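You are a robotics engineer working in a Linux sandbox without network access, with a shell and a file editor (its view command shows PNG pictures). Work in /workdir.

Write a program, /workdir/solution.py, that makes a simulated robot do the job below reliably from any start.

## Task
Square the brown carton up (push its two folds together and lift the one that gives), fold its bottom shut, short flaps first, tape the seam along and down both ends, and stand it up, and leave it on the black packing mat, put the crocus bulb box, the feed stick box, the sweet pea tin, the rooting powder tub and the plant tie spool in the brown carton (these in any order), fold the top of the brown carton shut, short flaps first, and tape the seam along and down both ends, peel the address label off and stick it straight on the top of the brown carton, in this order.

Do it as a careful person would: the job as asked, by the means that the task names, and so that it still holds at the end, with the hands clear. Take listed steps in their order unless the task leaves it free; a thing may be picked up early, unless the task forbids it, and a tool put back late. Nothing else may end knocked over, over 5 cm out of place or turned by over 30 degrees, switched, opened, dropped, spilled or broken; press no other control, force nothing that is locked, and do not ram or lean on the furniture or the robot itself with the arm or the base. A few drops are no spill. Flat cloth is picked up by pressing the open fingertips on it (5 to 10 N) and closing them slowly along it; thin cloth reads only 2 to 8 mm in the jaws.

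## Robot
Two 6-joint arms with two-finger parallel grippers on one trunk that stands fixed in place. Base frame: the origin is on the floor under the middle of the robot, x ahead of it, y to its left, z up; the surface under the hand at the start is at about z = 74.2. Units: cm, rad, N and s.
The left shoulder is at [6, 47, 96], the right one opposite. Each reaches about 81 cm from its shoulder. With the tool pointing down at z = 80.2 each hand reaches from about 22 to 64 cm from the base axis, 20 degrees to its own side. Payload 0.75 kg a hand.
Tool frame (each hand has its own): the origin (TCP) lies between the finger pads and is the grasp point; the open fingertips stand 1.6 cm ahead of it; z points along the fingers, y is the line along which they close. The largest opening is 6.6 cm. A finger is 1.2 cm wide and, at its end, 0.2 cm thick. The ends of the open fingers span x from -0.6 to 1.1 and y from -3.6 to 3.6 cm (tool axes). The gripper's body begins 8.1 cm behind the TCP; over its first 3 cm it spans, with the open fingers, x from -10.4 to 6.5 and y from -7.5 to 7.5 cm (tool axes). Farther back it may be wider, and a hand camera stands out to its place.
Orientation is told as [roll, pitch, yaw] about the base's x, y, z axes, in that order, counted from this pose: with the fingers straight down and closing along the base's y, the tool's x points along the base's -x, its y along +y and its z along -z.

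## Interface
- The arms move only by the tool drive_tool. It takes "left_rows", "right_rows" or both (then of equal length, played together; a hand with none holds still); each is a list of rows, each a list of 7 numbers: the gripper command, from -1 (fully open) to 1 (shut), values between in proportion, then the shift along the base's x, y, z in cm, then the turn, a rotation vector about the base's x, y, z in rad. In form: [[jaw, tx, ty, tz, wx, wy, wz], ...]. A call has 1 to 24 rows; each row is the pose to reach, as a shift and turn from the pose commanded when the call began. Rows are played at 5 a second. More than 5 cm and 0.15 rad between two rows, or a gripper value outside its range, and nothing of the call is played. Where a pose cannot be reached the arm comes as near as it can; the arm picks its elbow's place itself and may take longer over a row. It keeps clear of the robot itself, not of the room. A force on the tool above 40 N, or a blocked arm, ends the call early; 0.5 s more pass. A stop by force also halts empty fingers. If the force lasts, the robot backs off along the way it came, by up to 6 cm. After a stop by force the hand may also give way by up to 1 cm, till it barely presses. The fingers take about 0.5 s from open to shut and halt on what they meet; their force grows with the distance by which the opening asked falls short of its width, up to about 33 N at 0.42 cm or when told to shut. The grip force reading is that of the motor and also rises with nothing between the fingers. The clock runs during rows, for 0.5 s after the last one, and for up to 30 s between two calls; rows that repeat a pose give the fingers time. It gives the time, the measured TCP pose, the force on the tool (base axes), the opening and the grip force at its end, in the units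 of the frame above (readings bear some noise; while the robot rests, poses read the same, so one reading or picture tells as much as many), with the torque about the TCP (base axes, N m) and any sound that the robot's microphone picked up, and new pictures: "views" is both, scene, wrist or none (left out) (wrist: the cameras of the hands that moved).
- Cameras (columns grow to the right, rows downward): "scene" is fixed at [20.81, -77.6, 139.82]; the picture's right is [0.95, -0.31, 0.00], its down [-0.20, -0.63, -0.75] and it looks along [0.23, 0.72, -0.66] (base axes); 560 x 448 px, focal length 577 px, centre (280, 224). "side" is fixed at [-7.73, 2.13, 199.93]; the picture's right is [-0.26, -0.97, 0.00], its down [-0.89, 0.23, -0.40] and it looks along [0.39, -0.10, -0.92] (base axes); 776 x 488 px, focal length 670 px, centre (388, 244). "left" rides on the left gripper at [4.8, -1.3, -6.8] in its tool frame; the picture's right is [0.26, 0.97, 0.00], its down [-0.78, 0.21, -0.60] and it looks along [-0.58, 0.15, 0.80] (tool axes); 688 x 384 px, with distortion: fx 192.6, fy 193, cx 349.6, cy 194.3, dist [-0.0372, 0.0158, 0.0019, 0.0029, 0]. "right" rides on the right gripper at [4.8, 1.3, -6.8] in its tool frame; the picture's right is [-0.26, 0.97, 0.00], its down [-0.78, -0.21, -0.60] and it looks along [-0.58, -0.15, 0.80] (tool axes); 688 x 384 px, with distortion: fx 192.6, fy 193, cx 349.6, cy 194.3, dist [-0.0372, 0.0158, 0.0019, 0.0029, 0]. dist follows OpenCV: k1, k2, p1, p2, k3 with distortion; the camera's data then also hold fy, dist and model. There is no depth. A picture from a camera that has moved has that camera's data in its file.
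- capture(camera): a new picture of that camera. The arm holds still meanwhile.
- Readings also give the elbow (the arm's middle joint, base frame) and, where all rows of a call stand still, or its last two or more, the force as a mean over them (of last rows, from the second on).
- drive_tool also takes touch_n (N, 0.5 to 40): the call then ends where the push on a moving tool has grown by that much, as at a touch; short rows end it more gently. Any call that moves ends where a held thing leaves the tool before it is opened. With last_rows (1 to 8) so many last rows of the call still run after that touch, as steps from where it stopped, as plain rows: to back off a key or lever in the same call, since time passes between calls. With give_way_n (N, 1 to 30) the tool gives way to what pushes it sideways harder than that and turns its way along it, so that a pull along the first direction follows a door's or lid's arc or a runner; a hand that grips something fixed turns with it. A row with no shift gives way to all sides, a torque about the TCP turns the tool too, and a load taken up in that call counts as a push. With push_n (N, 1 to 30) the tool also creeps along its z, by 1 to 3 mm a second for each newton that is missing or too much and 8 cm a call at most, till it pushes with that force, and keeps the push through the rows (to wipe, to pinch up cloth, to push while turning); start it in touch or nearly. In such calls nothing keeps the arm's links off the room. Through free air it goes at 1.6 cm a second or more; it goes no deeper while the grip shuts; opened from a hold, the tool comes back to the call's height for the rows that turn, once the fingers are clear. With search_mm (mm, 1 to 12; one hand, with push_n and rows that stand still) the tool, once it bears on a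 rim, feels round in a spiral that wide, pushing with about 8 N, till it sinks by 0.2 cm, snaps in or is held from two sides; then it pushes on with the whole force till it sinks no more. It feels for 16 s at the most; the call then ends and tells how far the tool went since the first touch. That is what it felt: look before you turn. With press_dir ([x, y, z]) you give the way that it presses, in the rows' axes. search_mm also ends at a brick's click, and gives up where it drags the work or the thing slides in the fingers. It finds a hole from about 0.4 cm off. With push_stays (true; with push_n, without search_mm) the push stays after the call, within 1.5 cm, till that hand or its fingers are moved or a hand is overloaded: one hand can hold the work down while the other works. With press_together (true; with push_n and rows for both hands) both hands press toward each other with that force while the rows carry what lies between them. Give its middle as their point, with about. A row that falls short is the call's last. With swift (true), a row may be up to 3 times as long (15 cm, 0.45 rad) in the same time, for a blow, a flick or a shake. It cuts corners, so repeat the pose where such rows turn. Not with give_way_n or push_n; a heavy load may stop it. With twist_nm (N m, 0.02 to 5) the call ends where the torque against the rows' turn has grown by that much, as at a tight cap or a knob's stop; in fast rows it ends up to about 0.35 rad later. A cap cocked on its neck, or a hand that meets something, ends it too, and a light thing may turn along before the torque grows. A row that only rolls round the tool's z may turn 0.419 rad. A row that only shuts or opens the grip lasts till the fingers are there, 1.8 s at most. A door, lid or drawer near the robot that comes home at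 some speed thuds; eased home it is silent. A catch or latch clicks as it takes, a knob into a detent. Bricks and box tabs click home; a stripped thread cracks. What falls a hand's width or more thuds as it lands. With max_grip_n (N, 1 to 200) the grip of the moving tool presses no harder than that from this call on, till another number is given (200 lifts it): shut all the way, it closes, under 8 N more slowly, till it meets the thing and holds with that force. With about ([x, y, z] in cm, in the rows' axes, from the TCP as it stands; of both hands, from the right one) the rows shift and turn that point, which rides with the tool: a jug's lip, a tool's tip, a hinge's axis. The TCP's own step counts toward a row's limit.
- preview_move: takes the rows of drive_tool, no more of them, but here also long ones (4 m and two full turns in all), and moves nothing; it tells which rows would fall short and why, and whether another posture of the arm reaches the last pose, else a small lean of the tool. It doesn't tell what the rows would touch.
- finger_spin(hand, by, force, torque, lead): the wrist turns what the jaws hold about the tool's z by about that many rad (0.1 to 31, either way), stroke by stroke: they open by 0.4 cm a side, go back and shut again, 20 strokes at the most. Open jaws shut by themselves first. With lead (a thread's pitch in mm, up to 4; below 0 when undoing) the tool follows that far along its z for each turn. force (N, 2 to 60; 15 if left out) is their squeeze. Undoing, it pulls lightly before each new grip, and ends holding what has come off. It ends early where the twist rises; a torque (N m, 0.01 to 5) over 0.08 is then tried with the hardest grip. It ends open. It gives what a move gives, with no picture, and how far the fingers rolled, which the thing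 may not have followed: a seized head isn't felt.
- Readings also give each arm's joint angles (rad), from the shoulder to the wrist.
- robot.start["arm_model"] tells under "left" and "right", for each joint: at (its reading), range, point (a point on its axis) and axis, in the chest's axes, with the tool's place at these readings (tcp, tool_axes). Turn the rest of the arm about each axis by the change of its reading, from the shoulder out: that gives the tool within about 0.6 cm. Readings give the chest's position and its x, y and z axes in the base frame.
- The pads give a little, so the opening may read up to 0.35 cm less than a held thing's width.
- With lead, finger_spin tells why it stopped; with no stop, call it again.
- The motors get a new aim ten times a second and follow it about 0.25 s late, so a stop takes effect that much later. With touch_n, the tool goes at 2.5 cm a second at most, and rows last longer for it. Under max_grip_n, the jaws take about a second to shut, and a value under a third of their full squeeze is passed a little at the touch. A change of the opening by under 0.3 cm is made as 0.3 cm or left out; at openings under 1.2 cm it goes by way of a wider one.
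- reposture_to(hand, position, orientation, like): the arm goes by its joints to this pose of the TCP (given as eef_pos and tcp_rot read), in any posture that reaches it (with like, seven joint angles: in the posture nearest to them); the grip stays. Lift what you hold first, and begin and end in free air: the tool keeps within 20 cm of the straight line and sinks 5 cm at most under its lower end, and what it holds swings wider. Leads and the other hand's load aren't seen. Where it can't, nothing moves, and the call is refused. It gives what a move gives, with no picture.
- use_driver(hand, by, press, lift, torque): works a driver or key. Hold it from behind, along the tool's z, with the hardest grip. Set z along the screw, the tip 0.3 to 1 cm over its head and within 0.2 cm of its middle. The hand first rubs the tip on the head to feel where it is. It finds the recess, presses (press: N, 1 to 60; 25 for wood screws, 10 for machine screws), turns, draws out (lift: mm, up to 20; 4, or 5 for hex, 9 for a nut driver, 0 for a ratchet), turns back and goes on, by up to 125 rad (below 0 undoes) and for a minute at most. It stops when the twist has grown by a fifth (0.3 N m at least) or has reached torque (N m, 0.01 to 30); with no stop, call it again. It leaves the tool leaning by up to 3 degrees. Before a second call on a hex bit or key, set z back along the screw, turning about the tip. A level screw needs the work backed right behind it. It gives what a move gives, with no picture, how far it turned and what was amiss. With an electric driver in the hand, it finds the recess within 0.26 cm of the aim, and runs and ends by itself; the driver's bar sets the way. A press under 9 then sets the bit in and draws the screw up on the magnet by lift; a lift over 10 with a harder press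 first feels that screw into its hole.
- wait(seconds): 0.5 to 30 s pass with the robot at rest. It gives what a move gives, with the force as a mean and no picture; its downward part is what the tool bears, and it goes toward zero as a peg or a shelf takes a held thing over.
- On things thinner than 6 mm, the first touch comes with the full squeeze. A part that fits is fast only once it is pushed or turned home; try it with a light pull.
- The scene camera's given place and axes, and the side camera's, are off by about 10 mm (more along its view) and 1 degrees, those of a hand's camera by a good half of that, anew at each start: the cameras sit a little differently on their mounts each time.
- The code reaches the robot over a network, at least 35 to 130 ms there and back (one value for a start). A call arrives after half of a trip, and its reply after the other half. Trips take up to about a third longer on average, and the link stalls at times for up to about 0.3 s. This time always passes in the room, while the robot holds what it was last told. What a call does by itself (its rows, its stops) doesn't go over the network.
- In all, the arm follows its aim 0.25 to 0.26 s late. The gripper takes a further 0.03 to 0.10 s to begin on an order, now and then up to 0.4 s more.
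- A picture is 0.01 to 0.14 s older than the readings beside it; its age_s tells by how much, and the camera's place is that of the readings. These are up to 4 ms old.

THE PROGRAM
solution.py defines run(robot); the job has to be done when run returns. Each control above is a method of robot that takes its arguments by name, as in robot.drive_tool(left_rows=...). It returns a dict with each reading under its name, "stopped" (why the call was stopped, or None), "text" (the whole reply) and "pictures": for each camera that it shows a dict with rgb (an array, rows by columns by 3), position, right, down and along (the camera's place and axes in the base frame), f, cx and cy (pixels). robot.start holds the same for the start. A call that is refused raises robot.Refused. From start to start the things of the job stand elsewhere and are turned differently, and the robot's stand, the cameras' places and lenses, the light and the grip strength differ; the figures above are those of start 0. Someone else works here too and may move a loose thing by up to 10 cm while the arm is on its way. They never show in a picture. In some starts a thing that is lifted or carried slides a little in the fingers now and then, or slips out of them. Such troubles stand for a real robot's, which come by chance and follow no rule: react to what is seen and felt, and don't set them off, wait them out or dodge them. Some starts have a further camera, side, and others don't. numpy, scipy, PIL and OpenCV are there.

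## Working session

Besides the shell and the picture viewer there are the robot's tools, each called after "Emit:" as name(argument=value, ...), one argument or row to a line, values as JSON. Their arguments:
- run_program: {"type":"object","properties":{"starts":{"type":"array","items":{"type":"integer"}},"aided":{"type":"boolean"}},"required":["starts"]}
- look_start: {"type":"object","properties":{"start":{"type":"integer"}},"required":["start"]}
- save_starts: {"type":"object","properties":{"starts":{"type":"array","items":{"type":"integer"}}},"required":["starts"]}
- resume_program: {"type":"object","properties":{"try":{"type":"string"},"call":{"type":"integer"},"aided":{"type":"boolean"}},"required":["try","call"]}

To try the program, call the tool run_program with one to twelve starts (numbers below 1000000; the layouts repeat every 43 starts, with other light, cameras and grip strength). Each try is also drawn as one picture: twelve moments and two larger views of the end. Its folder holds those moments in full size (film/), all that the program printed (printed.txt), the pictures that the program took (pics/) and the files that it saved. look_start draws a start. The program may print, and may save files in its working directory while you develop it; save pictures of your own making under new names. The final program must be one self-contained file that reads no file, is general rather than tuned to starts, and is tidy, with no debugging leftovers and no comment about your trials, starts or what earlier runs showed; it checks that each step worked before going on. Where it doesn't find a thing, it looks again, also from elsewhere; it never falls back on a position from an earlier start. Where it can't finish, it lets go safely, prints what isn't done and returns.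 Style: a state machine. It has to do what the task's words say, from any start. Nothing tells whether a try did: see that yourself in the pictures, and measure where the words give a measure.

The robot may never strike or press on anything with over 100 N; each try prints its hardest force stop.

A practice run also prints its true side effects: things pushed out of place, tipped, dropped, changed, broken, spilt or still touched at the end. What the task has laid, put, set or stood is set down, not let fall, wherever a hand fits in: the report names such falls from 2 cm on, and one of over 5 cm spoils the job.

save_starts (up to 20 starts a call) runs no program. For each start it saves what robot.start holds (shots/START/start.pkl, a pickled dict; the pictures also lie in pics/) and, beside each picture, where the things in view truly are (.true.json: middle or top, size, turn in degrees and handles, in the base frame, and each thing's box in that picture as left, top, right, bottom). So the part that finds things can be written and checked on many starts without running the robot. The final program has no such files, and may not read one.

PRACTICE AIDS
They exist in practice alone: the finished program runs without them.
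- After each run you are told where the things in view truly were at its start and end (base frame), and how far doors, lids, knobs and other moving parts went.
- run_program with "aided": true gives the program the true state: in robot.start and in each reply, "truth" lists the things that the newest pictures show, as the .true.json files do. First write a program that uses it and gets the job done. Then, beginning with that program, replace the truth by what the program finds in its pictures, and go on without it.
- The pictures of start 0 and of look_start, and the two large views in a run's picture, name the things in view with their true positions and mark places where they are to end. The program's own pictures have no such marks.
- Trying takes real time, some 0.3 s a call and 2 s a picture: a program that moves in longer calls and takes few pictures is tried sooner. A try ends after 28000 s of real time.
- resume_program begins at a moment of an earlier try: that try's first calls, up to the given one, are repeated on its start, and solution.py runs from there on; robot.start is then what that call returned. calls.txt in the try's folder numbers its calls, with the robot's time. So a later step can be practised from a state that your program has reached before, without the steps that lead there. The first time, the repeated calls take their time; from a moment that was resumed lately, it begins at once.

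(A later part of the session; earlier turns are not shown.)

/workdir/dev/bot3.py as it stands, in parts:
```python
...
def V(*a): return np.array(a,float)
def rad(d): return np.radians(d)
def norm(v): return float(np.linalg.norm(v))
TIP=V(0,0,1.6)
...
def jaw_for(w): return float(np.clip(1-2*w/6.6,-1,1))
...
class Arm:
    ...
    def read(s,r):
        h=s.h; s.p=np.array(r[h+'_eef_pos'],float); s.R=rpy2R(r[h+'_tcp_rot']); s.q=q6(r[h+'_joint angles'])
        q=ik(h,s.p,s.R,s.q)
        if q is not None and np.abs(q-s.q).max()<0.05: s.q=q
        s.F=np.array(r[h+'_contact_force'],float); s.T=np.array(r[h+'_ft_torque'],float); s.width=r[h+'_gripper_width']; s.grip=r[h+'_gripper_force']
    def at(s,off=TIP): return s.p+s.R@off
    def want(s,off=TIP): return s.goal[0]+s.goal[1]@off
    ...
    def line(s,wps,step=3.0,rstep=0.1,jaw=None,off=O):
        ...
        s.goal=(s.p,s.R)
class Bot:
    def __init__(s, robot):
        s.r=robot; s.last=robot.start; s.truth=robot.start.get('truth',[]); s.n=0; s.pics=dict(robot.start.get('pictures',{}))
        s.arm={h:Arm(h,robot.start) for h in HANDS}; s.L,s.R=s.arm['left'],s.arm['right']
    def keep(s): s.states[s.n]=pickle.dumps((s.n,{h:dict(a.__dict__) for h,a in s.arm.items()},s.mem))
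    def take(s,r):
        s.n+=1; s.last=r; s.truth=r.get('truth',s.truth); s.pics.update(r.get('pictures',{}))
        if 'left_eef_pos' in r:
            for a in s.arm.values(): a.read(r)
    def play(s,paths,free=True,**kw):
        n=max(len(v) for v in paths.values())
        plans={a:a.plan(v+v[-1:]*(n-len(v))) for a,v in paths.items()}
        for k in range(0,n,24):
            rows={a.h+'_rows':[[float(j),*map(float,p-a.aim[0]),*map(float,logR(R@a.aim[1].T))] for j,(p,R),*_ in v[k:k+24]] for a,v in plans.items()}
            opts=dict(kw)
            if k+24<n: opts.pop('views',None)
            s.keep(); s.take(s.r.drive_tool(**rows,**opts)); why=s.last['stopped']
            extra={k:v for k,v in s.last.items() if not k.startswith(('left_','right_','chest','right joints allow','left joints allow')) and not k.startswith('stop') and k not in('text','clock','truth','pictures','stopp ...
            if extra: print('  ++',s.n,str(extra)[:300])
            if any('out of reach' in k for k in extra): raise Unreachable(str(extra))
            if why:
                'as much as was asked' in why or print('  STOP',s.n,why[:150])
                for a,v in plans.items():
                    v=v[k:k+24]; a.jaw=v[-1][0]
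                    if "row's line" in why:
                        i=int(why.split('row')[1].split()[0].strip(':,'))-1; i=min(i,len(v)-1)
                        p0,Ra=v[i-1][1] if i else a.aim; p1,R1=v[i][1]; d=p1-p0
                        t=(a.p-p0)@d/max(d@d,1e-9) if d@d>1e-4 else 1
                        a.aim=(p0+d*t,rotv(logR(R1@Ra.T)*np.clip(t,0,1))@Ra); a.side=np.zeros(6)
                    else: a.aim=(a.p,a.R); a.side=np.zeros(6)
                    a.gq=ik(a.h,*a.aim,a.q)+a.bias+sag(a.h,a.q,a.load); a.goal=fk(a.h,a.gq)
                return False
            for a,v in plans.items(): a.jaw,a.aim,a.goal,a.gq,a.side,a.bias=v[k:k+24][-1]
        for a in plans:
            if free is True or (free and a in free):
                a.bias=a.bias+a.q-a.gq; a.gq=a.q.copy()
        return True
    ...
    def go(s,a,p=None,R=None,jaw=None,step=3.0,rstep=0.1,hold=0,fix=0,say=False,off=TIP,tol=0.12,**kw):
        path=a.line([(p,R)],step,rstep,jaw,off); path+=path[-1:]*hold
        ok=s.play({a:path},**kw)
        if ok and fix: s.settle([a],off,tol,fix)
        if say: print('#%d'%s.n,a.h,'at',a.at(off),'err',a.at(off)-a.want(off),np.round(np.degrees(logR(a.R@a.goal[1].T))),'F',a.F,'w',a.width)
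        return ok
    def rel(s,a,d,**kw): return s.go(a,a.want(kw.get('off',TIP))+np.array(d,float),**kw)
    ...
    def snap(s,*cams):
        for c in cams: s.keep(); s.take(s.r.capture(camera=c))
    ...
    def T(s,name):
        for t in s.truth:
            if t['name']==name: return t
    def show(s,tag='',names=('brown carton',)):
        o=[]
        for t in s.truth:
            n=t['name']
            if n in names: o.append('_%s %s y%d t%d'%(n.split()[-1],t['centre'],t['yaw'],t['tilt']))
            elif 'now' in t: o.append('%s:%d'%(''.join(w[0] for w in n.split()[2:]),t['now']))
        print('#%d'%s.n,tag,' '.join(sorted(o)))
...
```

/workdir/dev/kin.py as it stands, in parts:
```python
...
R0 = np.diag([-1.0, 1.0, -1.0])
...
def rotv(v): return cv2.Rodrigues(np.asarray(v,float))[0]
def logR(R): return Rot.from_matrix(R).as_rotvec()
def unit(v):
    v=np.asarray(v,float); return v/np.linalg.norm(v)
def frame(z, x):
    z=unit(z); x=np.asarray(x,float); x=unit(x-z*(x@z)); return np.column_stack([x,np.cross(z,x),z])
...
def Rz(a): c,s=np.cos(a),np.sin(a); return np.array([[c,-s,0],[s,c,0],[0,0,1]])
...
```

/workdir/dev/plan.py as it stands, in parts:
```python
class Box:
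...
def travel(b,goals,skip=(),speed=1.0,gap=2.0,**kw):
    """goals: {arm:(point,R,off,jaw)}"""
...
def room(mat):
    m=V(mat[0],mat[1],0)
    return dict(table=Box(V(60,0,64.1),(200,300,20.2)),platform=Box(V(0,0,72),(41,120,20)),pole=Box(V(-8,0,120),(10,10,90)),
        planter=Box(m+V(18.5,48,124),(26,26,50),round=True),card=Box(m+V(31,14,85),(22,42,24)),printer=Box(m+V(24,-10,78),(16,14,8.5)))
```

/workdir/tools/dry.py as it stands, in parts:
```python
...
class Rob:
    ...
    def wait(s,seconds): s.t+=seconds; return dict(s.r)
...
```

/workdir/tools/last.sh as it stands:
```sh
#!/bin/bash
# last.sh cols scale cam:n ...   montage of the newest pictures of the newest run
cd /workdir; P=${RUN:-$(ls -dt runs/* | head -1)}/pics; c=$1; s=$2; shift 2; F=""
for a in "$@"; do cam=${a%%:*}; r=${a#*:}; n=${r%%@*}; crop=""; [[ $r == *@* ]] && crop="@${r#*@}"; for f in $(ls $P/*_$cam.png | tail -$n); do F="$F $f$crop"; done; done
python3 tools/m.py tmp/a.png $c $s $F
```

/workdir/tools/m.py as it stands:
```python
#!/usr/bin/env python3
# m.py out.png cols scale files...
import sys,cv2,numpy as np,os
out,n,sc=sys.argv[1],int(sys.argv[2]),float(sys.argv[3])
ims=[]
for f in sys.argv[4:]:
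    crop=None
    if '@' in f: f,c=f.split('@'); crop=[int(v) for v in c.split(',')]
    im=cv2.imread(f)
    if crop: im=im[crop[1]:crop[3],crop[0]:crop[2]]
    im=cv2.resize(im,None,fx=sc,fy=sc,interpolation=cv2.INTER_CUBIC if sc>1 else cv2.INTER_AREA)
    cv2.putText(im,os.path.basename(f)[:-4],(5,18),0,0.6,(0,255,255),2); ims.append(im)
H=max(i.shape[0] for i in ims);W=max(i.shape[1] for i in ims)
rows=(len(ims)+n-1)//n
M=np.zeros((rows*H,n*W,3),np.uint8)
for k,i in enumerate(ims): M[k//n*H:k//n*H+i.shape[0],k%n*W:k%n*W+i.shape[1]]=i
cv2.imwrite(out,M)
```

```bash
cd /workdir; cat > dev/fl.py <<'E'
def cframe(b,yaw):
    b.snap('side','scene') if False else b.snap('side')
    ws={n:b.T('brown carton %s wall'%n) for n in ('left','right','back')}; ws['front']=b.T('brown carton')
    if ws['left'] and ws['right'] and ws['left']['centre'][2]>77: l,r=V(*ws['left']['centre']),V(*ws['right']['centre']); c=(l+r)/2; e=unit((l-r)*[1,1,0])
    elif ws['back'] and ws['front'] and ws['back']['centre'][2]>77: c=(V(*ws['back']['centre'])+ws['front']['centre'])/2; e=Rz(rad(ws['front']['yaw']))@X
    else: print('no truth'); return b.mem['c']
    e=e*np.sign(e@Rz(rad(yaw))@X)
    return c+5*Z,e,np.cross(Z,e)
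def leaning(out,deg,x): return frame(-Z*np.cos(rad(deg))-out*np.sin(rad(deg)),x)
def onflap(h,out,t,r,Rt,deep=0):
    m=out*np.cos(rad(t))+Z*np.sin(rad(t))
    return h+r*(-out*np.sin(rad(t))+Z*np.cos(rad(t)))+(0.6*abs(Rt[:,0]@m)+0.18-deep)*m
def pinch(b,a,p,Rt,skip=()):
    travel(b,{a:(p-9*Rt[:,2],Rt,O,-0.3)},skip=skip)
    b.go(a,p,off=O,fix=1); b.go(a,jaw=1,hold=2,free=False)
def release(b,a,d=10):
    b.go(a,jaw=-0.3,hold=1,free=False); b.rel(a,-d*a.goal[1][:,2])
def fold_short(b,a,h,o,top=135,hold=5):
    def pose(t,r=None,deep=0):
        Rt=leaning(o,np.interp(t,[0,90,135],[35,30,18]),-o); return onflap(h,o,t,r or np.interp(t,[0,60,135],[5.8,5,3.0]),Rt,deep),Rt
    p,Rt=pose(0,deep=-3); travel(b,{a:(p,Rt,TIP,-1)})
    for ts in ((0,15,30,45),(60,75,90),np.linspace(90,top,5)[1:]):
        b.play({a:a.line([pose(t) for t in ts],1.5,off=TIP)},free=False); b.snap('side'); b.show(ts[-1])
    print(a.at()-a.want(),a.F); b.wait(hold)
    b.rel(a,7*Z+4*o); b.snap('side'); b.show('rest')
E
cat > dev/e26.py <<'E'
def main(b):
    L,R=b.L,b.R
    Q=Rz(rad(-50)); c,e,n=V(37.5,-11.5,91.8),Q@X,Q@Y; b.mem['c']=(c,e,n)
    g=c-7.7*n+0.35*e; R2=Rz(rad(-48.5))@frame(-Z,-X)
    b.go(R,g+2*Z,R2,off=O,fix=1); b.go(R,g+0.7*Z,off=O,step=0.5,free=False,say=1)
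    b.world.update(room((38.5,-7))); b.world['carton']=Box(c-5*Z,(23,16,25.5),Q)
    b.go(R,jaw=0.2,hold=2,free=False); b.go(R,c-7.7*n+4*e+0.7*Z,leaning(e,20,-e),off=O); b.go(R,jaw=1,hold=2,free=False)
    c,e,n=b.mem['c']=cframe(b,-50); print(c,e)
    fold_short(b,L,c-11.15*e,-e)
    pinch(b,L,c+7.7*n-4*e+2.5*Z,leaning(-e,35,e)); release(b,R); b.snap('side'); b.show()
    fold_short(b,R,c+11.15*e,e); b.snap('scene')
E
./mk -r 044 49 dev/sq.py dev/fl.py dev/e26.py; python3 tools/dry.py
```

```text
ok t=51
```

Emit:
resume_program(
  try="044_start21",
  call=49,
  aided=true,
)

```text
start 21: the program ran to its end; ended at 108 s after 19 calls; force stops 0; side effects: sw carton back is still touched; sw carton back bottom is still touched; picture: runs/048_start21/film.png
truly, at the start (base frame, cm): brown carton middle [38.5, 0.5, 74.4], turned -90.0 degrees; black packing mat top [38.5, -7.0, 74.2], turned 90.0 degrees; crocus bulb box middle [33.4, 27.2, 76.0], turned -89.0 degrees; brown carton inside top [34.0, 0.5, 82.0], turned -90.0 degrees; feed stick box middle [42.5, 24.8, 75.2], turned -70.0 degrees; sweet pea tin middle [54.4, 19.2, 75.1], turned -37.0 degrees; rooting powder tub middle [56.6, 27.4, 76.0], turned -85.0 degrees; plant tie spool middle [56.5, 3.4, 76.0], turned 29.0 degrees; address label middle [61.5, -17.0, 81.5], turned -90.0 degrees; hanging planter middle [57.0, 41.0, 121.1], turned 90.0 degrees; brown carton front bottom flap middle [29.6, 0.5, 74.4], turned to 0.0 degrees (shut 90.0, open 0.0); brown carton back bottom flap middle [29.6, -14.5, 75.3], turned to 0.0 degrees (shut 90.0, open 0.0); brown carton left wall middle [38.5, 4.0, 75.0], turned to 2.0 degrees (shut 90.0, open 0.0); brown carton left bottom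 flap middle [30.0, 4.0, 75.0], turned to 0.0 degrees (shut 90.0, open 0.0); brown carton back wall middle [38.5, -14.5, 75.3], turned to 178.0 degrees (shut 90.0, open 0.0); brown carton left top flap middle [47.0, 4.0, 75.0], turned to 0.0 degrees (shut 90.0, open 0.0)
truly, at the end (base frame, cm): brown carton middle [48.4, -15.8, 87.4], turned 129.0 degrees; black packing mat top [38.5, -7.0, 74.2], turned 90.0 degrees; crocus bulb box middle [33.4, 27.2, 76.0], turned -89.0 degrees; brown carton inside top [42.5, -20.9, 91.6], turned 129.0 degrees; feed stick box middle [42.5, 24.8, 75.2], turned -70.0 degrees; sweet pea tin middle [54.4, 19.2, 75.1], turned -37.0 degrees; rooting powder tub middle [56.6, 27.4, 76.0], turned -85.0 degrees; plant tie spool middle [56.5, 3.4, 76.0], turned 29.0 degrees; address label middle [61.5, -17.0, 81.5], turned -90.0 degrees; brown carton back bottom flap middle [33.3, -18.2, 96.4], turned to -0.7 degrees (shut 90.0, open 0.0); brown carton back wall middle [33.2, -17.5, 87.5], turned to 123.2 degrees (shut 90.0, open 0.0); brown carton right bottom flap middle [34.1, -8.6, 96.7], turned to 1.4 degrees (shut 90.0, open 0.0); brown carton right wall middle [33.9, -7.9, 88.2], turned to 56.8 degrees (shut 90.0, open 0.0); brown carton left bottom flap middle [47.8, -26.0, 95.2], turned to 0.0 degrees (shut 90.0, open 0.0); brown carton front bottom flap middle [48.5, -16.4, 96.3], turned to 0.1 degrees (shut 90.0, open 0.0); brown carton back top flap middle [33.0, -17.0, 78.6], turned to -2.6 degrees (shut 90.0, open 0.0)
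truly, parts that move: brown carton front bottom flap turns from 90 (shut) to 0 (open) degrees: 0 at the start, 0 to 0.1 on the way, 0.1 at the end; brown carton back bottom flap turns from 90 (shut) to 0 (open) degrees: 0 at the start, -2.6 to 0.8 on the way, -0.7 at the end; brown carton left wall turns from 90 (shut) to 0 (open) degrees: 2 at the start, 2 to 88.8 on the way, 72.7 at the end; brown carton left bottom flap turns from 90 (shut) to 0 (open) degrees: 0 at the start, 0 to 0 on the way, 0 at the end; brown carton back wall turns from 90 (shut) to 0 (open) degrees: 178 at the start, 91.2 to 178 on the way, 123.2 at the end; brown carton left top flap turns from 90 (shut) to 0 (open) degrees: 0 at the start, 0 to 0 on the way, 0 at the end; brown carton right bottom flap turns from 90 (shut) to 0 (open) degrees: -0 at the start, -0 to 9.1 on the way, 1.4 at the end; brown carton back top flap turns from 90 (shut) to 0 (open) degrees: 0 at the start, -5.3 to 0 on the way, -2.6 at the end
#52 right at [ 31.9  -16.73  92.96] err [ 0.07 -0.01  0.46] [ 0. -0. -0.] F [1.1 1.8 4.5] w 0.29
[ 38.3  -11.85  92.8 ] [ 0.63 -0.78 -0.  ]
#61 45 _carton [47.4, -11.7, 87.7] y129 t91 bbf:0 btf:-2 bw:107 lbf:0 lw:72 rbf:8 rw:72
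#63 90 _carton [48.1, -14.6, 87.4] y132 t92 bbf:-2 btf:-5 bw:121 fbf:0 lbf:0 rbf:8 rw:58
#65 135.0 _carton [48.4, -15.9, 87.4] y129 t92 bbf:0 bw:124 fbf:0 lbf:0 rbf:1 rtf:0 rw:56
[ 0.2  -0.12  0.39] [-6.3 10.2 -0.7]
#68 rest _carton [48.4, -15.8, 87.4] y129 t92 bbf:0 btf:-2 bw:123 fbf:0 lbf:0 rbf:1 rw:56
Traceback Unreachable left [ 38.52   0.12 102.67] [ 0.98  0.35  1.33 -0.07  0.86 -3.02] [('main', 364), ('pinch', 343), ('travel', 265)]
```

```bash
cd /workdir; tools/last.sh 3 1.3 side:5@230,60,600,400
```

```text
(no output)
```

View /workdir/tmp/a.png

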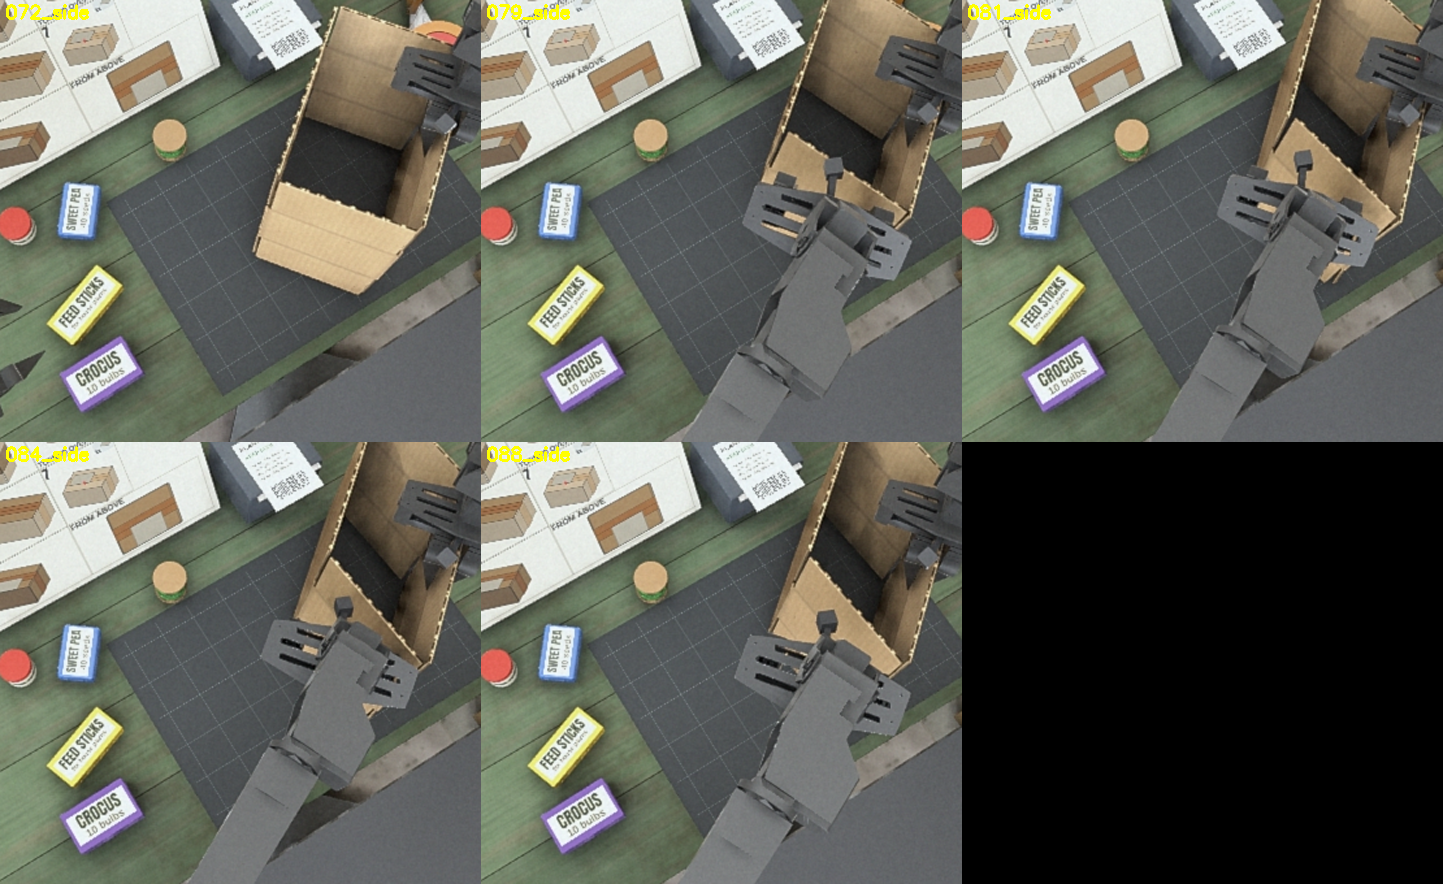

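```bash
cd /workdir; cat > dev/e27.py <<'E'
def foldL(b,a,h,out,xdir,lean=42,hold=5,dbg=True):
    al=rad(70-lean); face=-out*np.cos(al)+Z*np.sin(al)
    def Rt(l): return leaning(-out,l,xdir)
    s=np.sign(Rt(0)[:,1]@out); off=V(0,-s*3.5,1.6)
    def P(i,u): return h-out*i+Z*u
    def edge(t,deep): return P(7.5*np.sin(rad(t)),7.5*np.cos(rad(t))-deep)-2.5*face
    def run(wps,tag):
        b.play({a:a.line(wps,0.8,off=off)},free=False); b.snap('side'); b.show(tag); print(a.at(off)-a.want(off),a.F)
    travel(b,{a:(edge(0,-3),Rt(lean),off,-1)})
    b.go(a,edge(-12,-0.8),off=off,fix=1)
    run([(edge(0,0),None),(edge(12,0.6),None)],12)
    run([(edge(t,0.7),None) for t in (20,30)],30)
    run([(edge(t,0.5),None) for t in (40,50,60)],60)
    run([(P(5.2,1.0),Rt(30)),(P(5.2,0.2),Rt(10)),(P(5.6,-0.5),Rt(0))],90)
    run([(P(5.6,-2.5),None)],115)
    b.go(a,jaw=jaw_for(3.6),hold=1,free=False); b.snap('side'); b.show('squeezed'); print(a.width)
    b.wait(hold); b.go(a,jaw=jaw_for(5.5),free=False); b.rel(a,12*Z); b.snap('side'); b.show('rest')
def main(b):
    L,R=b.L,b.R; b.mem['c']=(V(38.6,-10.85,91.8),Rz(rad(-45))@X,Rz(rad(-45))@Y)
    c,e,n=b.mem['c']=cframe(b,-45)
    foldL(b,R,c+11.15*e,e,-n)
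    c,e,n=cframe(b,-45); print(c,e)
    foldL(b,R,c-11.15*e,-e,-n)
E
./mk -r 046 54 dev/sq.py dev/fl.py dev/e27.py; python3 tools/dry.py
```

```text
ok t=43
```

Emit:
resume_program(
  try="046_start21",
  call=54,
  aided=true,
)

```text
start 21: the program ran to its end; ended at 131 s after 39 calls; force stops 0; side effects: none; picture: runs/049_start21/film.png
truly, at the start (base frame, cm): brown carton middle [38.5, 0.5, 74.4], turned -90.0 degrees; black packing mat top [38.5, -7.0, 74.2], turned 90.0 degrees; crocus bulb box middle [33.4, 27.2, 76.0], turned -89.0 degrees; brown carton inside top [34.0, 0.5, 82.0], turned -90.0 degrees; feed stick box middle [42.5, 24.8, 75.2], turned -70.0 degrees; sweet pea tin middle [54.4, 19.2, 75.1], turned -37.0 degrees; rooting powder tub middle [56.6, 27.4, 76.0], turned -85.0 degrees; plant tie spool middle [56.5, 3.4, 76.0], turned 29.0 degrees; address label middle [61.5, -17.0, 81.5], turned -90.0 degrees; hanging planter middle [57.0, 41.0, 121.1], turned 90.0 degrees; brown carton front bottom flap middle [29.6, 0.5, 74.4], turned to 0.0 degrees (shut 90.0, open 0.0); brown carton back bottom flap middle [29.6, -14.5, 75.3], turned to 0.0 degrees (shut 90.0, open 0.0); brown carton left wall middle [38.5, 4.0, 75.0], turned to 2.0 degrees (shut 90.0, open 0.0); brown carton left bottom flap middle [30.0, 4.0, 75.0], turned to 0.0 degrees (shut 90.0, open 0.0); brown carton back wall middle [38.5, -14.5, 75.3], turned to 178.0 degrees (shut 90.0, open 0.0); brown carton left top flap middle [47.0, 4.0, 75.0], turned to 0.0 degrees (shut 90.0, open 0.0)
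truly, at the end (base frame, cm): brown carton middle [44.0, -5.8, 86.8], turned 133.0 degrees; crocus bulb box middle [33.4, 27.2, 76.0], turned -89.0 degrees; brown carton inside top [38.4, -11.1, 91.3], turned 133.0 degrees; feed stick box middle [42.5, 24.8, 75.2], turned -70.0 degrees; sweet pea tin middle [54.4, 19.2, 75.1], turned -37.0 degrees; rooting powder tub middle [56.6, 27.4, 76.0], turned -85.0 degrees; plant tie spool middle [56.5, 3.4, 76.0], turned 29.0 degrees; address label middle [61.5, -17.0, 81.5], turned -90.0 degrees; brown carton right bottom flap middle [32.9, -5.4, 92.8], turned to 70.4 degrees (shut 90.0, open 0.0); brown carton back bottom flap middle [32.4, -16.0, 95.7], turned to -0.1 degrees (shut 90.0, open 0.0); brown carton front bottom flap middle [44.0, -5.8, 95.7], turned to -0.0 degrees (shut 90.0, open 0.0); brown carton right wall middle [30.5, -2.7, 86.8], turned to 87.9 degrees (shut 90.0, open 0.0); brown carton left bottom flap middle [43.5, -16.3, 92.7], turned to 71.5 degrees (shut 90.0, open 0.0); brown carton back wall middle [32.4, -16.0, 86.8], turned to 92.1 degrees (shut 90.0, open 0.0); hanging planter middle [57.0, 41.0, 121.1], turned 90.0 degrees; brown carton right top flap middle [30.5, -2.7, 78.4], turned to -0.0 degrees (shut 90.0, open 0.0)
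truly, parts that move: brown carton front bottom flap turns from 90 (shut) to 0 (open) degrees: 0 at the start, 0 to 0.1 on the way, -0 at the end; brown carton back bottom flap turns from 90 (shut) to 0 (open) degrees: 0 at the start, -0.1 to 0 on the way, -0.1 at the end; brown carton left wall turns from 90 (shut) to 0 (open) degrees: 2 at the start, 2 to 88 on the way, 87.9 at the end; brown carton left bottom flap turns from 90 (shut) to 0 (open) degrees: 0 at the start, 0 to 121.5 on the way, 71.5 at the end; brown carton back wall turns from 90 (shut) to 0 (open) degrees: 178 at the start, 91.5 to 178 on the way, 92.1 at the end; brown carton left top flap turns from 90 (shut) to 0 (open) degrees: 0 at the start, 0 to 0 on the way, 0 at the end; brown carton right bottom flap turns from 90 (shut) to 0 (open) degrees: -0 at the start, -0 to 119.1 on the way, 70.4 at the end; brown carton right wall turns from 90 (shut) to 0 (open) degrees: 88 at the start, 87.8 to 88.5 on the way, 87.9 at the end
#60 12 _carton [44.3, -5.6, 86.8] y134 t90 bbf:0 bw:92 fbf:0 lbf:9 ltf:0 lw:87
[ 0.43 -0.44  0.41] [5.7 3.4 8.5]
#62 30 _carton [44.1, -5.5, 86.8] y134 t90 bbf:0 bw:93 fbf:0 lbf:23 ltf:0 lw:86
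[ 0.58 -0.48  0.9 ] [ 1.6 -0.7  6.8]
#64 60 _carton [44.0, -5.5, 86.8] y134 t90 bbf:0 bw:93 fbf:0 lbf:58 ltf:0 lw:87 rbf:0
[0.12 0.04 0.62] [2.1 2.3 6.1]
#66 90 _carton [43.7, -5.5, 86.8] y134 t90 bbf:0 bw:92 fbf:0 ftf:0 lbf:90 ltf:0 lw:87
[ 0.15 -0.09  0.5 ] [1.3 1.5 6.2]
#68 115 _carton [43.7, -5.5, 86.8] y134 t90 bbf:0 bw:92 fbf:0 ftf:0 lbf:113 ltf:0 lw:87
[ 0.26 -0.23  0.46] [1.2 0.5 7. ]
#70 squeezed _carton [43.9, -5.8, 86.8] y134 t90 bbf:0 bw:92 fbf:0 ftf:0 lbf:120 ltf:0 lw:87
3.72
#74 rest _carton [44.0, -6.1, 86.8] y134 t90 bbf:0 bw:92 fbf:0 lbf:71 lw:87 rbf:0
[ 38.25 -11.2   91.8 ] [ 0.69 -0.72 -0.  ]
#79 12 _carton [44.0, -6.2, 86.8] y134 t90 bbf:0 bw:92 fbf:0 rbf:9 rtf:0 rw:87
[-0.41  0.44  0.61] [4.1 7.6 7.2]
#81 30 _carton [44.1, -6.1, 86.8] y134 t90 bbf:0 bw:92 fbf:0 lbf:71 rbf:27 rtf:0 rw:87
[-0.36  0.4   0.89] [-0.1  1.7  7.3]
#83 60 _carton [44.2, -6.0, 86.8] y134 t90 bbf:0 bw:92 fbf:0 lbf:71 rbf:61 rtf:0 rw:87
[-0.    0.16  0.37] [0.2 1.5 7.4]
#85 90 _carton [44.3, -6.0, 86.8] y133 t90 bbf:0 bw:91 fbf:0 lbf:71 rbf:86 rtf:0 rw:88
[-0.43  0.36  0.51] [-3.8 -4.2  3.2]
#87 115 _carton [44.4, -6.1, 86.8] y133 t90 bbf:0 bw:91 fbf:0 lbf:71 rbf:112 rtf:0 rw:88
[-0.37  0.33  0.49] [0.5 1.9 6.2]
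#89 squeezed _carton [44.1, -5.8, 86.8] y133 t90 bbf:0 bw:91 fbf:0 lbf:71 rbf:118 rtf:0 rw:88
3.7
#93 rest _carton [44.0, -5.8, 86.8] y133 t90 bbf:0 bw:92 fbf:0 lbf:71 rbf:70 rw:87
```

```bash
cd /workdir; cat > dev/e28.py <<'E'
def deeper(b,a,h,out,xdir):
    Rt=leaning(-out,0,xdir); s=np.sign(Rt[:,1]@out); off=V(0,-s*3.5,1.6)
    travel(b,{a:(h-4.6*out+4*Z,Rt,off,-1)},skip=('carton',))
    b.go(a,h-4.6*out-2.9*Z,off=off,step=1.5,free=False); b.go(a,jaw=jaw_for(2.4),hold=1,free=False); b.snap('side'); b.show('squeezed'); print(a.width,a.grip,a.at()-a.want())
    b.wait(4); b.go(a,jaw=jaw_for(5.5),free=False); b.rel(a,12*Z); b.snap('side'); b.show('rest')
def azim(d): return V(np.cos(rad(d)),np.sin(rad(d)),0)
def fold_long(b,c,e,n):
    L,R=b.L,b.R
    P={L:(c+7.7*n-2*e,n,leaning(azim(88),48,Z),1),R:(c-7.7*n-2*e,-n,leaning(-n,35,Z),-1)}
    def tip(a,t,deep=0):
        h,o,Rt,_=P[a]; return onflap(h+0.35*Z,o,t,np.interp(t,[0,90],[6.0,5]),Rt,deep)
    travel(b,{a:(tip(a,0,-3),v[2],TIP,v[3]) for a,v in P.items()})
    for ts in ((0,10,20),(30,40),(50,60),(70,80,90)):
        b.play({a:a.line([(tip(a,t),None) for t in ts],1.5,off=TIP) for a in P},free=False); b.snap('side'); b.show(ts[-1])
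    b.play({a:a.line([(tip(a,90,0.7),None)],0.4,off=TIP) for a in P},free=False); b.snap('side'); b.show('deep'); print([a.at()-a.want() for a in P])
    b.wait(5)
    b.play({a:a.line([(tip(a,45,-0.5),None),(tip(a,35,-4),None)],1.5,off=TIP) for a in P}); b.snap('side'); b.show('rest')
def main(b):
    L,R=b.L,b.R
    c,e,n=b.mem['c']=cframe(b,-45)
    deeper(b,R,c-11.15*e,-e,-n); deeper(b,R,c+11.15*e,e,-n)
    c,e,n=b.mem['c']=cframe(b,-45); print(c,e)
    fold_long(b,c,e,n)
E
./mk -r 049 93 dev/sq.py dev/fl.py dev/e28.py; python3 tools/dry.py
```

```text
ok t=41
```

Emit:
resume_program(
  try="049_start21",
  call=93,
  aided=true,
)

```text
start 21: the program ran to its end; ended at 179 s after 33 calls; force stops 0; side effects: none; picture: runs/050_start21/film.png
truly, at the start (base frame, cm): brown carton middle [38.5, 0.5, 74.4], turned -90.0 degrees; black packing mat top [38.5, -7.0, 74.2], turned 90.0 degrees; crocus bulb box middle [33.4, 27.2, 76.0], turned -89.0 degrees; brown carton inside top [34.0, 0.5, 82.0], turned -90.0 degrees; feed stick box middle [42.5, 24.8, 75.2], turned -70.0 degrees; sweet pea tin middle [54.4, 19.2, 75.1], turned -37.0 degrees; rooting powder tub middle [56.6, 27.4, 76.0], turned -85.0 degrees; plant tie spool middle [56.5, 3.4, 76.0], turned 29.0 degrees; address label middle [61.5, -17.0, 81.5], turned -90.0 degrees; hanging planter middle [57.0, 41.0, 121.1], turned 90.0 degrees; brown carton front bottom flap middle [29.6, 0.5, 74.4], turned to 0.0 degrees (shut 90.0, open 0.0); brown carton back bottom flap middle [29.6, -14.5, 75.3], turned to 0.0 degrees (shut 90.0, open 0.0); brown carton left wall middle [38.5, 4.0, 75.0], turned to 2.0 degrees (shut 90.0, open 0.0); brown carton left bottom flap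 middle [30.0, 4.0, 75.0], turned to 0.0 degrees (shut 90.0, open 0.0); brown carton back wall middle [38.5, -14.5, 75.3], turned to 178.0 degrees (shut 90.0, open 0.0); brown carton left top flap middle [47.0, 4.0, 75.0], turned to 0.0 degrees (shut 90.0, open 0.0)
truly, at the end (base frame, cm): brown carton middle [39.9, -9.7, 86.8], turned 141.0 degrees; black packing mat top [38.5, -7.0, 74.2], turned 90.0 degrees; crocus bulb box middle [33.4, 27.2, 76.0], turned -89.0 degrees; brown carton inside top [35.1, -15.6, 91.3], turned 141.0 degrees; feed stick box middle [42.5, 24.8, 75.2], turned -70.0 degrees; sweet pea tin middle [54.4, 19.2, 75.1], turned -37.0 degrees; rooting powder tub middle [56.6, 27.4, 76.0], turned -85.0 degrees; plant tie spool middle [56.5, 3.4, 76.0], turned 29.0 degrees; address label middle [61.5, -17.0, 81.5], turned -90.0 degrees; brown carton back bottom flap middle [31.3, -19.2, 94.8], turned to 41.2 degrees (shut 90.0, open 0.0); brown carton front bottom flap middle [39.6, -10.1, 95.7], turned to 7.7 degrees (shut 90.0, open 0.0); brown carton right bottom flap middle [29.0, -10.9, 91.6], turned to 88.5 degrees (shut 90.0, open 0.0); brown carton left bottom flap middle [40.6, -20.0, 91.7], turned to 87.5 degrees (shut 90.0, open 0.0); brown carton back wall middle [29.7, -21.2, 86.8], turned to 92.6 degrees (shut 90.0, open 0.0); brown carton right wall middle [26.2, -8.3, 86.8], turned to 87.4 degrees (shut 90.0, open 0.0); brown carton left wall middle [43.4, -22.6, 86.8], turned to 87.4 degrees (shut 90.0, open 0.0)
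truly, parts that move: brown carton front bottom flap turns from 90 (shut) to 0 (open) degrees: 0 at the start, 0 to 19.4 on the way, 7.7 at the end; brown carton back bottom flap turns from 90 (shut) to 0 (open) degrees: 0 at the start, -0.1 to 81 on the way, 41.2 at the end; brown carton left wall turns from 90 (shut) to 0 (open) degrees: 2 at the start, 2 to 90.1 on the way, 87.4 at the end; brown carton left bottom flap turns from 90 (shut) to 0 (open) degrees: 0 at the start, 0 to 141.9 on the way, 87.5 at the end; brown carton back wall turns from 90 (shut) to 0 (open) degrees: 178 at the start, 89.9 to 178 on the way, 92.6 at the end; brown carton left top flap turns from 90 (shut) to 0 (open) degrees: 0 at the start, 0 to 0 on the way, -0 at the end; brown carton right bottom flap turns from 90 (shut) to 0 (open) degrees: -0 at the start, -0 to 138.9 on the way, 88.5 at the end; brown carton right wall turns from 90 (shut) to 0 (open) degrees: 88 at the start, 87.3 to 90.1 on the way, 87.4 at the end
#98 squeezed _carton [43.7, -5.6, 86.8] y133 t90 bbf:0 bw:92 fbf:0 lbf:71 rbf:138 rtf:0 rw:87
2.49 4.4 [-0.24  0.16  0.09]
#102 rest _carton [43.3, -5.3, 86.8] y133 t90 bbf:0 bw:92 fbf:0 lbf:71 rbf:82 rw:87
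#106 squeezed _carton [43.5, -5.8, 86.8] y134 t90 bbf:0 bw:92 fbf:0 lbf:140 ltf:0 lw:87 rbf:82
2.38 3.5 [0.02 0.09 0.18]
#110 rest _carton [43.9, -6.3, 86.8] y133 t90 bbf:0 bw:92 fbf:0 lbf:84 lw:87 rbf:82
[ 38.1 -11.4  91.8] [ 0.68 -0.73 -0.  ]
#115 20 _carton [44.2, -6.2, 86.8] y132 t88 bbf:14 bw:91 fbf:10 lbf:84 lw:88 rbf:82 rw:88
#117 40 _carton [44.9, -6.0, 86.8] y132 t90 bbf:28 bw:89 fbf:14 lbf:84 lw:90 rbf:83 rw:90
#119 60 _carton [44.6, -6.3, 86.8] y132 t90 bbf:50 bw:90 fbf:19 lbf:86 lw:89 rbf:87 rw:89
#121 90 _carton [43.1, -7.5, 86.8] y135 t90 bbf:81 bw:92 fbf:13 lbf:88 lw:88 rbf:89 rw:88
#123 deep _carton [40.1, -9.5, 86.8] y140 t90 bbf:75 bw:92 fbf:8 ftf:-1 lbf:88 rbf:89 rw:87
[array([1.35, 0.57, 0.35]), array([ 0.11, -0.09,  0.4 ])]
#126 rest _carton [39.9, -9.7, 86.8] y141 t90 bbf:41 bw:92 fbf:7 lbf:87 lw:87 rbf:88 rw:87
```

```bash
cd /workdir; cat >> dev/fl.py <<'E'
def azim(d): return V(np.cos(rad(d)),np.sin(rad(d)),0)
def fold(b,a,h,out,xdir,swing=O,lean=42,short=True,hold=4,dbg=False):
    al=rad(28); face=-out*np.cos(al)+Z*np.sin(al); Rv=rotv(np.cross(Z,swing))@frame(-Z,xdir)
    def Rt(l): return rotv(np.cross(out,Z)*rad(l))@Rv
    off=V(0,-np.sign(Rv[:,1]@out)*3.5,1.6)
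    def P(i,u): return h-out*i+Z*u
    def edge(t,deep): return P(7.5*np.sin(rad(t)),7.5*np.cos(rad(t))-deep)-2.5*face
    def run(wps,tag):
        b.play({a:a.line(wps,1.0,off=off)},free=False)
        if dbg: b.snap('side'); b.show(tag); print(a.at(off)-a.want(off),a.F)
    travel(b,{a:(edge(-5,-3),Rt(lean),off,-1)})
    b.go(a,edge(-12,-0.8),off=off,fix=1)
    run([(edge(0,0),None),(edge(12,0.6),None)]+[(edge(t,0.7),None) for t in (20,30)],30)
    run([(edge(t,0.5),None) for t in (40,50,60)]+[(P(5.2,1.0),Rt(lean*0.7)),(P(5.2,0.2),Rt(10)),(P(5.4,-0.5),Rt(0))],90)
    if short: b.go(a,P(4.8,-2.9),off=off,step=1.5,free=False); b.go(a,jaw=jaw_for(2.4),hold=1,free=False)
    b.wait(hold)
    if short: b.go(a,jaw=jaw_for(5.5),free=False); b.rel(a,12*Z)
    else: b.play({a:a.line([(P(4,3.5),None),(P(4,10),None)],2,off=off)})
def press_both(b,c,e,n,at=-5,lean=40):
    L=b.L; Rt=leaning(-e,lean,Z); p=c+at*e+0.55*Z
    travel(b,{L:(p+7.5*Z,Rt,TIP,-1)},skip=('carton',))
    b.go(L,p+4*Z,step=1.5,free=False); b.go(L,p-0.3*Z,step=1,free=False,say=1)
E
cat > dev/e29.py <<'E'
def main(b):
    L,R=b.L,b.R
    c,e,n=b.mem['c']=cframe(b,-45); print(c,e)
    fold(b,R,c+7.7*n+0.35*Z,n,-e,short=False,dbg=True)
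    travel(b,{R:(V(38,-36,104),R0,O,-1)})
    c,e,n=b.mem['c']=cframe(b,-45); print(c,e); b.show()
    fold(b,L,c-7.7*n-2*e+0.35*Z,-n,e,swing=-e*rad(35),lean=33,short=False,dbg=True)
    c,e,n=b.mem['c']=cframe(b,-45); print(c,e); b.show()
    press_both(b,c,e,n); b.snap('side','scene','left'); b.show()
E
./mk -r 050 109 dev/sq.py dev/fl.py dev/e29.py; python3 tools/dry.py
```

```text
Traceback Unreachable right [ 43.47  -5.99 100.5 ] None [('main', 380), ('fold', 372), ('play', 125), ('plan', 99)]
 t=15
```

```bash
cd /workdir; python3 - <<'E'
s=open('dev/fl.py').read()
s=s.replace("(P(5.2,0.2),Rt(10)),(P(5.4,-0.5),Rt(0))],90)","(P(5.2,0.2),Rt(10 if short else 25)),(P(5.4,-0.5),Rt(0 if short else 20))],90)")
s=s.replace("[(P(4,3.5),None),(P(4,10),None)]","[(P(3.5,3.5),None),(P(3,7),Rt(30)),(P(7,10),Rt(40))]")
open('dev/fl.py','w').write(s)
E
./mk -r 050 109 dev/sq.py dev/fl.py dev/e29.py; python3 tools/dry.py
```

```text
Traceback AssertionError ('row too long', 'left', array([-1.  , -0.41, -0.18, -5.31,  0.06,  0.03,  0.01]), array([0., 0., 0., 0., 0., 0., 0.])) [('main', 383), ('fold', 366), ('go', 158), ('play', 130), ('drive_tool', 24)]
 t=31
```

```bash
cd /workdir; python3 - <<'E'
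s=open('dev/bot3.py').read()
s=s.replace("""        for k in range(0,n,24):
            rows=""","""        plans=shorten(plans); n=len(next(iter(plans.values())))
        for k in range(0,n,24):
            rows=""")
s=s.replace("class Bot:","""def blend(A,B,t): return A[0]+(B[0]-A[0])*t,rotv(logR(B[1]@A[1].T)*t)@A[1]
def shorten(plans):
    out={a:[] for a in plans}; was={a:a.aim for a in plans}
    for rows in zip(*plans.values()):
        n=int(max(max(norm(r[1][0]-was[a][0])/4.9,norm(logR(r[1][1]@was[a][1].T))/0.147) for a,r in zip(plans,rows)))+1
        for a,r in zip(plans,rows):
            out[a]+=[(r[0],blend(was[a],r[1],k/n),*r[2:]) for k in range(1,n)]+[r]; was[a]=r[1]
    return out
class Bot:""")
open('dev/bot3.py','w').write(s)
E
./mk -r 050 109 dev/sq.py dev/fl.py dev/e29.py; python3 tools/dry.py
```

```text
ok t=50
```

Emit:
resume_program(
  try="050_start21",
  call=109,
  aided=true,
)

```text
start 21: the program ran to its end; ended at 210 s after 28 calls; force stops 0; side effects: sw carton back bottom is still touched; sw carton front bottom is still touched; picture: runs/051_start21/film.png
truly, at the start (base frame, cm): brown carton middle [38.5, 0.5, 74.4], turned -90.0 degrees; black packing mat top [38.5, -7.0, 74.2], turned 90.0 degrees; crocus bulb box middle [33.4, 27.2, 76.0], turned -89.0 degrees; brown carton inside top [34.0, 0.5, 82.0], turned -90.0 degrees; feed stick box middle [42.5, 24.8, 75.2], turned -70.0 degrees; sweet pea tin middle [54.4, 19.2, 75.1], turned -37.0 degrees; rooting powder tub middle [56.6, 27.4, 76.0], turned -85.0 degrees; plant tie spool middle [56.5, 3.4, 76.0], turned 29.0 degrees; address label middle [61.5, -17.0, 81.5], turned -90.0 degrees; hanging planter middle [57.0, 41.0, 121.1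], turned 90.0 degrees; brown carton front bottom flap middle [29.6, 0.5, 74.4], turned to 0.0 degrees (shut 90.0, open 0.0); brown carton back bottom flap middle [29.6, -14.5, 75.3], turned to 0.0 degrees (shut 90.0, open 0.0); brown carton left wall middle [38.5, 4.0, 75.0], turned to 2.0 degrees (shut 90.0, open 0.0); brown carton left bottom flap middle [30.0, 4.0, 75.0], turned to 0.0 degrees (shut 90.0, open 0.0); brown carton back wall middle [38.5, -14.5, 75.3], turned to 178.0 degrees (shut 90.0, open 0.0); brown carton left top flap middle [47.0, 4.0, 75.0], turned to 0.0 degrees (shut 90.0, open 0.0)
truly, at the end (base frame, cm): brown carton middle [43.5, -8.6, 86.8], turned 128.0 degrees; crocus bulb box middle [33.4, 27.2, 76.0], turned -89.0 degrees; brown carton inside top [37.5, -13.3, 91.3], turned 128.0 degrees; feed stick box middle [42.5, 24.8, 75.2], turned -70.0 degrees; sweet pea tin middle [54.4, 19.2, 75.1], turned -37.0 degrees; rooting powder tub middle [56.6, 27.4, 76.0], turned -85.0 degrees; plant tie spool middle [56.5, 3.4, 76.0], turned 29.0 degrees; address label middle [61.5, -17.0, 81.5], turned -90.0 degrees; brown carton right bottom flap middle [32.9, -7.5, 91.8], turned to 85.0 degrees (shut 90.0, open 0.0); brown carton back bottom flap middle [33.0, -16.8, 95.2], turned to 30.8 degrees (shut 90.0, open 0.0); brown carton front bottom flap middle [42.2, -9.6, 95.3], turned to 26.0 degrees (shut 90.0, open 0.0); brown carton right wall middle [30.6, -4.5, 86.8], turned to 89.7 degrees (shut 90.0, open 0.0); brown carton left bottom flap middle [42.1, -19.1, 91.9], turned to 84.5 degrees (shut 90.0, open 0.0); brown carton back wall middle [31.4, -18.1, 86.8], turned to 90.3 degrees (shut 90.0, open 0.0); brown carton left wall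 middle [44.4, -22.1, 86.8], turned to 89.7 degrees (shut 90.0, open 0.0); brown carton right top flap middle [30.6, -4.5, 78.3], turned to -0.0 degrees (shut 90.0, open 0.0)
truly, parts that move: brown carton front bottom flap turns from 90 (shut) to 0 (open) degrees: 0 at the start, 0 to 48.5 on the way, 26 at the end; brown carton back bottom flap turns from 90 (shut) to 0 (open) degrees: 0 at the start, -0.1 to 58.2 on the way, 30.8 at the end; brown carton left wall turns from 90 (shut) to 0 (open) degrees: 2 at the start, 2 to 90.4 on the way, 89.7 at the end; brown carton left bottom flap turns from 90 (shut) to 0 (open) degrees: 0 at the start, 0 to 141.9 on the way, 84.5 at the end; brown carton back wall turns from 90 (shut) to 0 (open) degrees: 178 at the start, 89.6 to 178 on the way, 90.3 at the end; brown carton left top flap turns from 90 (shut) to 0 (open) degrees: 0 at the start, 0 to 0 on the way, -0 at the end; brown carton right bottom flap turns from 90 (shut) to 0 (open) degrees: 70.4 at the start, 70.4 to 138.9 on the way, 85 at the end; brown carton right wall turns from 90 (shut) to 0 (open) degrees: 87.9 at the start, 87.3 to 90.4 on the way, 89.7 at the end
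[ 38.1 -11.4  91.8] [ 0.68 -0.73 -0.  ]
#114 30 _carton [41.8, -8.1, 86.8] y134 t90 bbf:0 bw:91 fbf:9 lbf:84 lw:88 rbf:82 rw:88
[0.43 0.44 1.15] [6.8 6.4 7.7]
#116 90 _carton [41.8, -8.0, 86.8] y134 t90 bbf:0 bw:91 fbf:48 ftf:0 lbf:87 lw:88 rbf:86 rw:88
[0.56 0.66 1.82] [-2.9 -2.6  9.3]
[ 35.15 -14.1   91.8 ] [ 0.68 -0.73 -0.  ]
#120  _carton [40.9, -9.0, 86.8] y133 t90 bbf:0 bw:91 fbf:24 lbf:85 ltf:0 lw:88
#126 30 _carton [42.8, -7.5, 86.8] y130 t90 bbf:10 btf:-2 bw:91 fbf:23 lbf:85 lw:89 rbf:82 rw:89
[-1.18 -0.63  1.99] [  1.8 -12.8   8. ]
#128 90 _carton [42.5, -7.7, 86.8] y130 t90 bbf:58 btf:1 bw:89 fbf:22 lbf:87 lw:90 rbf:87 rw:90
[-0.25 -0.86  2.8 ] [-4.   9.8  8.4]
[ 37.  -12.2  91.8] [ 0.63 -0.78  0.  ]
#131  _carton [43.0, -7.4, 86.8] y129 t90 bbf:31 btf:1 bw:90 fbf:22 lbf:84 lw:89 rbf:85 rw:89
#134 left at [34.13 -9.76 98.44] err [ 0.27 -1.45  6.39] [-6. -3. -1.] F [-2.6  4.2 29.9] w 6.37
#137  _carton [43.5, -8.6, 86.8] y128 t90 bbf:30 bw:90 fbf:26 lbf:84 lw:89 rbf:85 rtf:0 rw:89
```

```bash
cd /workdir; cat > dev/e30.py <<'E'
def deeper(b,a,h,out,xdir):
    Rt=rotv(np.cross(Z,xdir)*rad(10))@frame(-Z,xdir); s=np.sign(Rt[:,1]@out); off=V(0,-s*3.5,1.6)
    travel(b,{a:(h-4.2*out+4*Z,Rt,off,-1)},skip=('carton',))
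    b.go(a,h-4.2*out-3.5*Z,off=off,step=1.5,free=False); b.go(a,jaw=jaw_for(1.9),hold=1,free=False); b.snap('side'); b.show('squeezed'); print(a.width,a.grip,a.at()-a.want())
    b.wait(3); b.go(a,jaw=jaw_for(5.5),free=False); b.rel(a,10*Z); b.snap('side'); b.show('rest')
def fold2(b,a,h,out,xdir,swing=O,lean=42,press=1.5):
    al=rad(28); face=-out*np.cos(al)+Z*np.sin(al); Rv=rotv(np.cross(Z,swing))@frame(-Z,xdir)
    def Rt(l): return rotv(np.cross(out,Z)*rad(l))@Rv
    off=V(0,-np.sign(Rv[:,1]@out)*3.5,1.6)
    def P(i,u): return h-out*i+Z*u
    def edge(t,deep): return P(7.5*np.sin(rad(t))+0.6*deep,7.5*np.cos(rad(t))-deep)-2.5*face
    def run(wps,tag):
        b.play({a:a.line(wps,1.0,off=off)},free=False)
        b.snap('side'); b.show(tag); print(a.at(off)-a.want(off),a.F)
    travel(b,{a:(edge(-5,-3),Rt(lean),off,-1)})
    b.go(a,edge(0,-0.8),off=off,fix=1)
    run([(edge(0,press),None)],0)
    run([(edge(12,press),None)],12)
    run([(edge(t,press),None) for t in (20,30)],30)
    run([(edge(t,press*0.6),None) for t in (40,50,60)],60)
    run([(P(5.4,0.7),Rt(lean*0.7)),(P(5.4,-0.2),Rt(25)),(P(5.6,-0.9),Rt(20))],90)
    b.wait(4)
    b.play({a:a.line([(P(3.5,3.5),None),(P(3,7),Rt(30)),(P(7,10),Rt(40))],2,off=off)})
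def main(b):
    L,R=b.L,b.R
    c,e,n=b.mem['c']=cframe(b,-45)
    deeper(b,R,c-11.15*e,-e,-n); deeper(b,R,c+11.15*e,e,-n)
    c,e,n=b.mem['c']=cframe(b,-45); print(c,e)
    fold2(b,R,c+7.7*n+0.35*Z,n,-e)
    travel(b,{R:(V(38,-36,104),R0,O,-1)})
    c,e,n=b.mem['c']=cframe(b,-45); print(c,e); b.show()
    fold2(b,L,c-7.7*n-2*e+0.35*Z,-n,e,swing=-e*rad(35),lean=33)
    c,e,n=b.mem['c']=cframe(b,-45); print(c,e); b.show()
E
./mk -r 049 93 dev/sq.py dev/fl.py dev/e30.py; python3 tools/dry.py
```

```text
ok t=67
```

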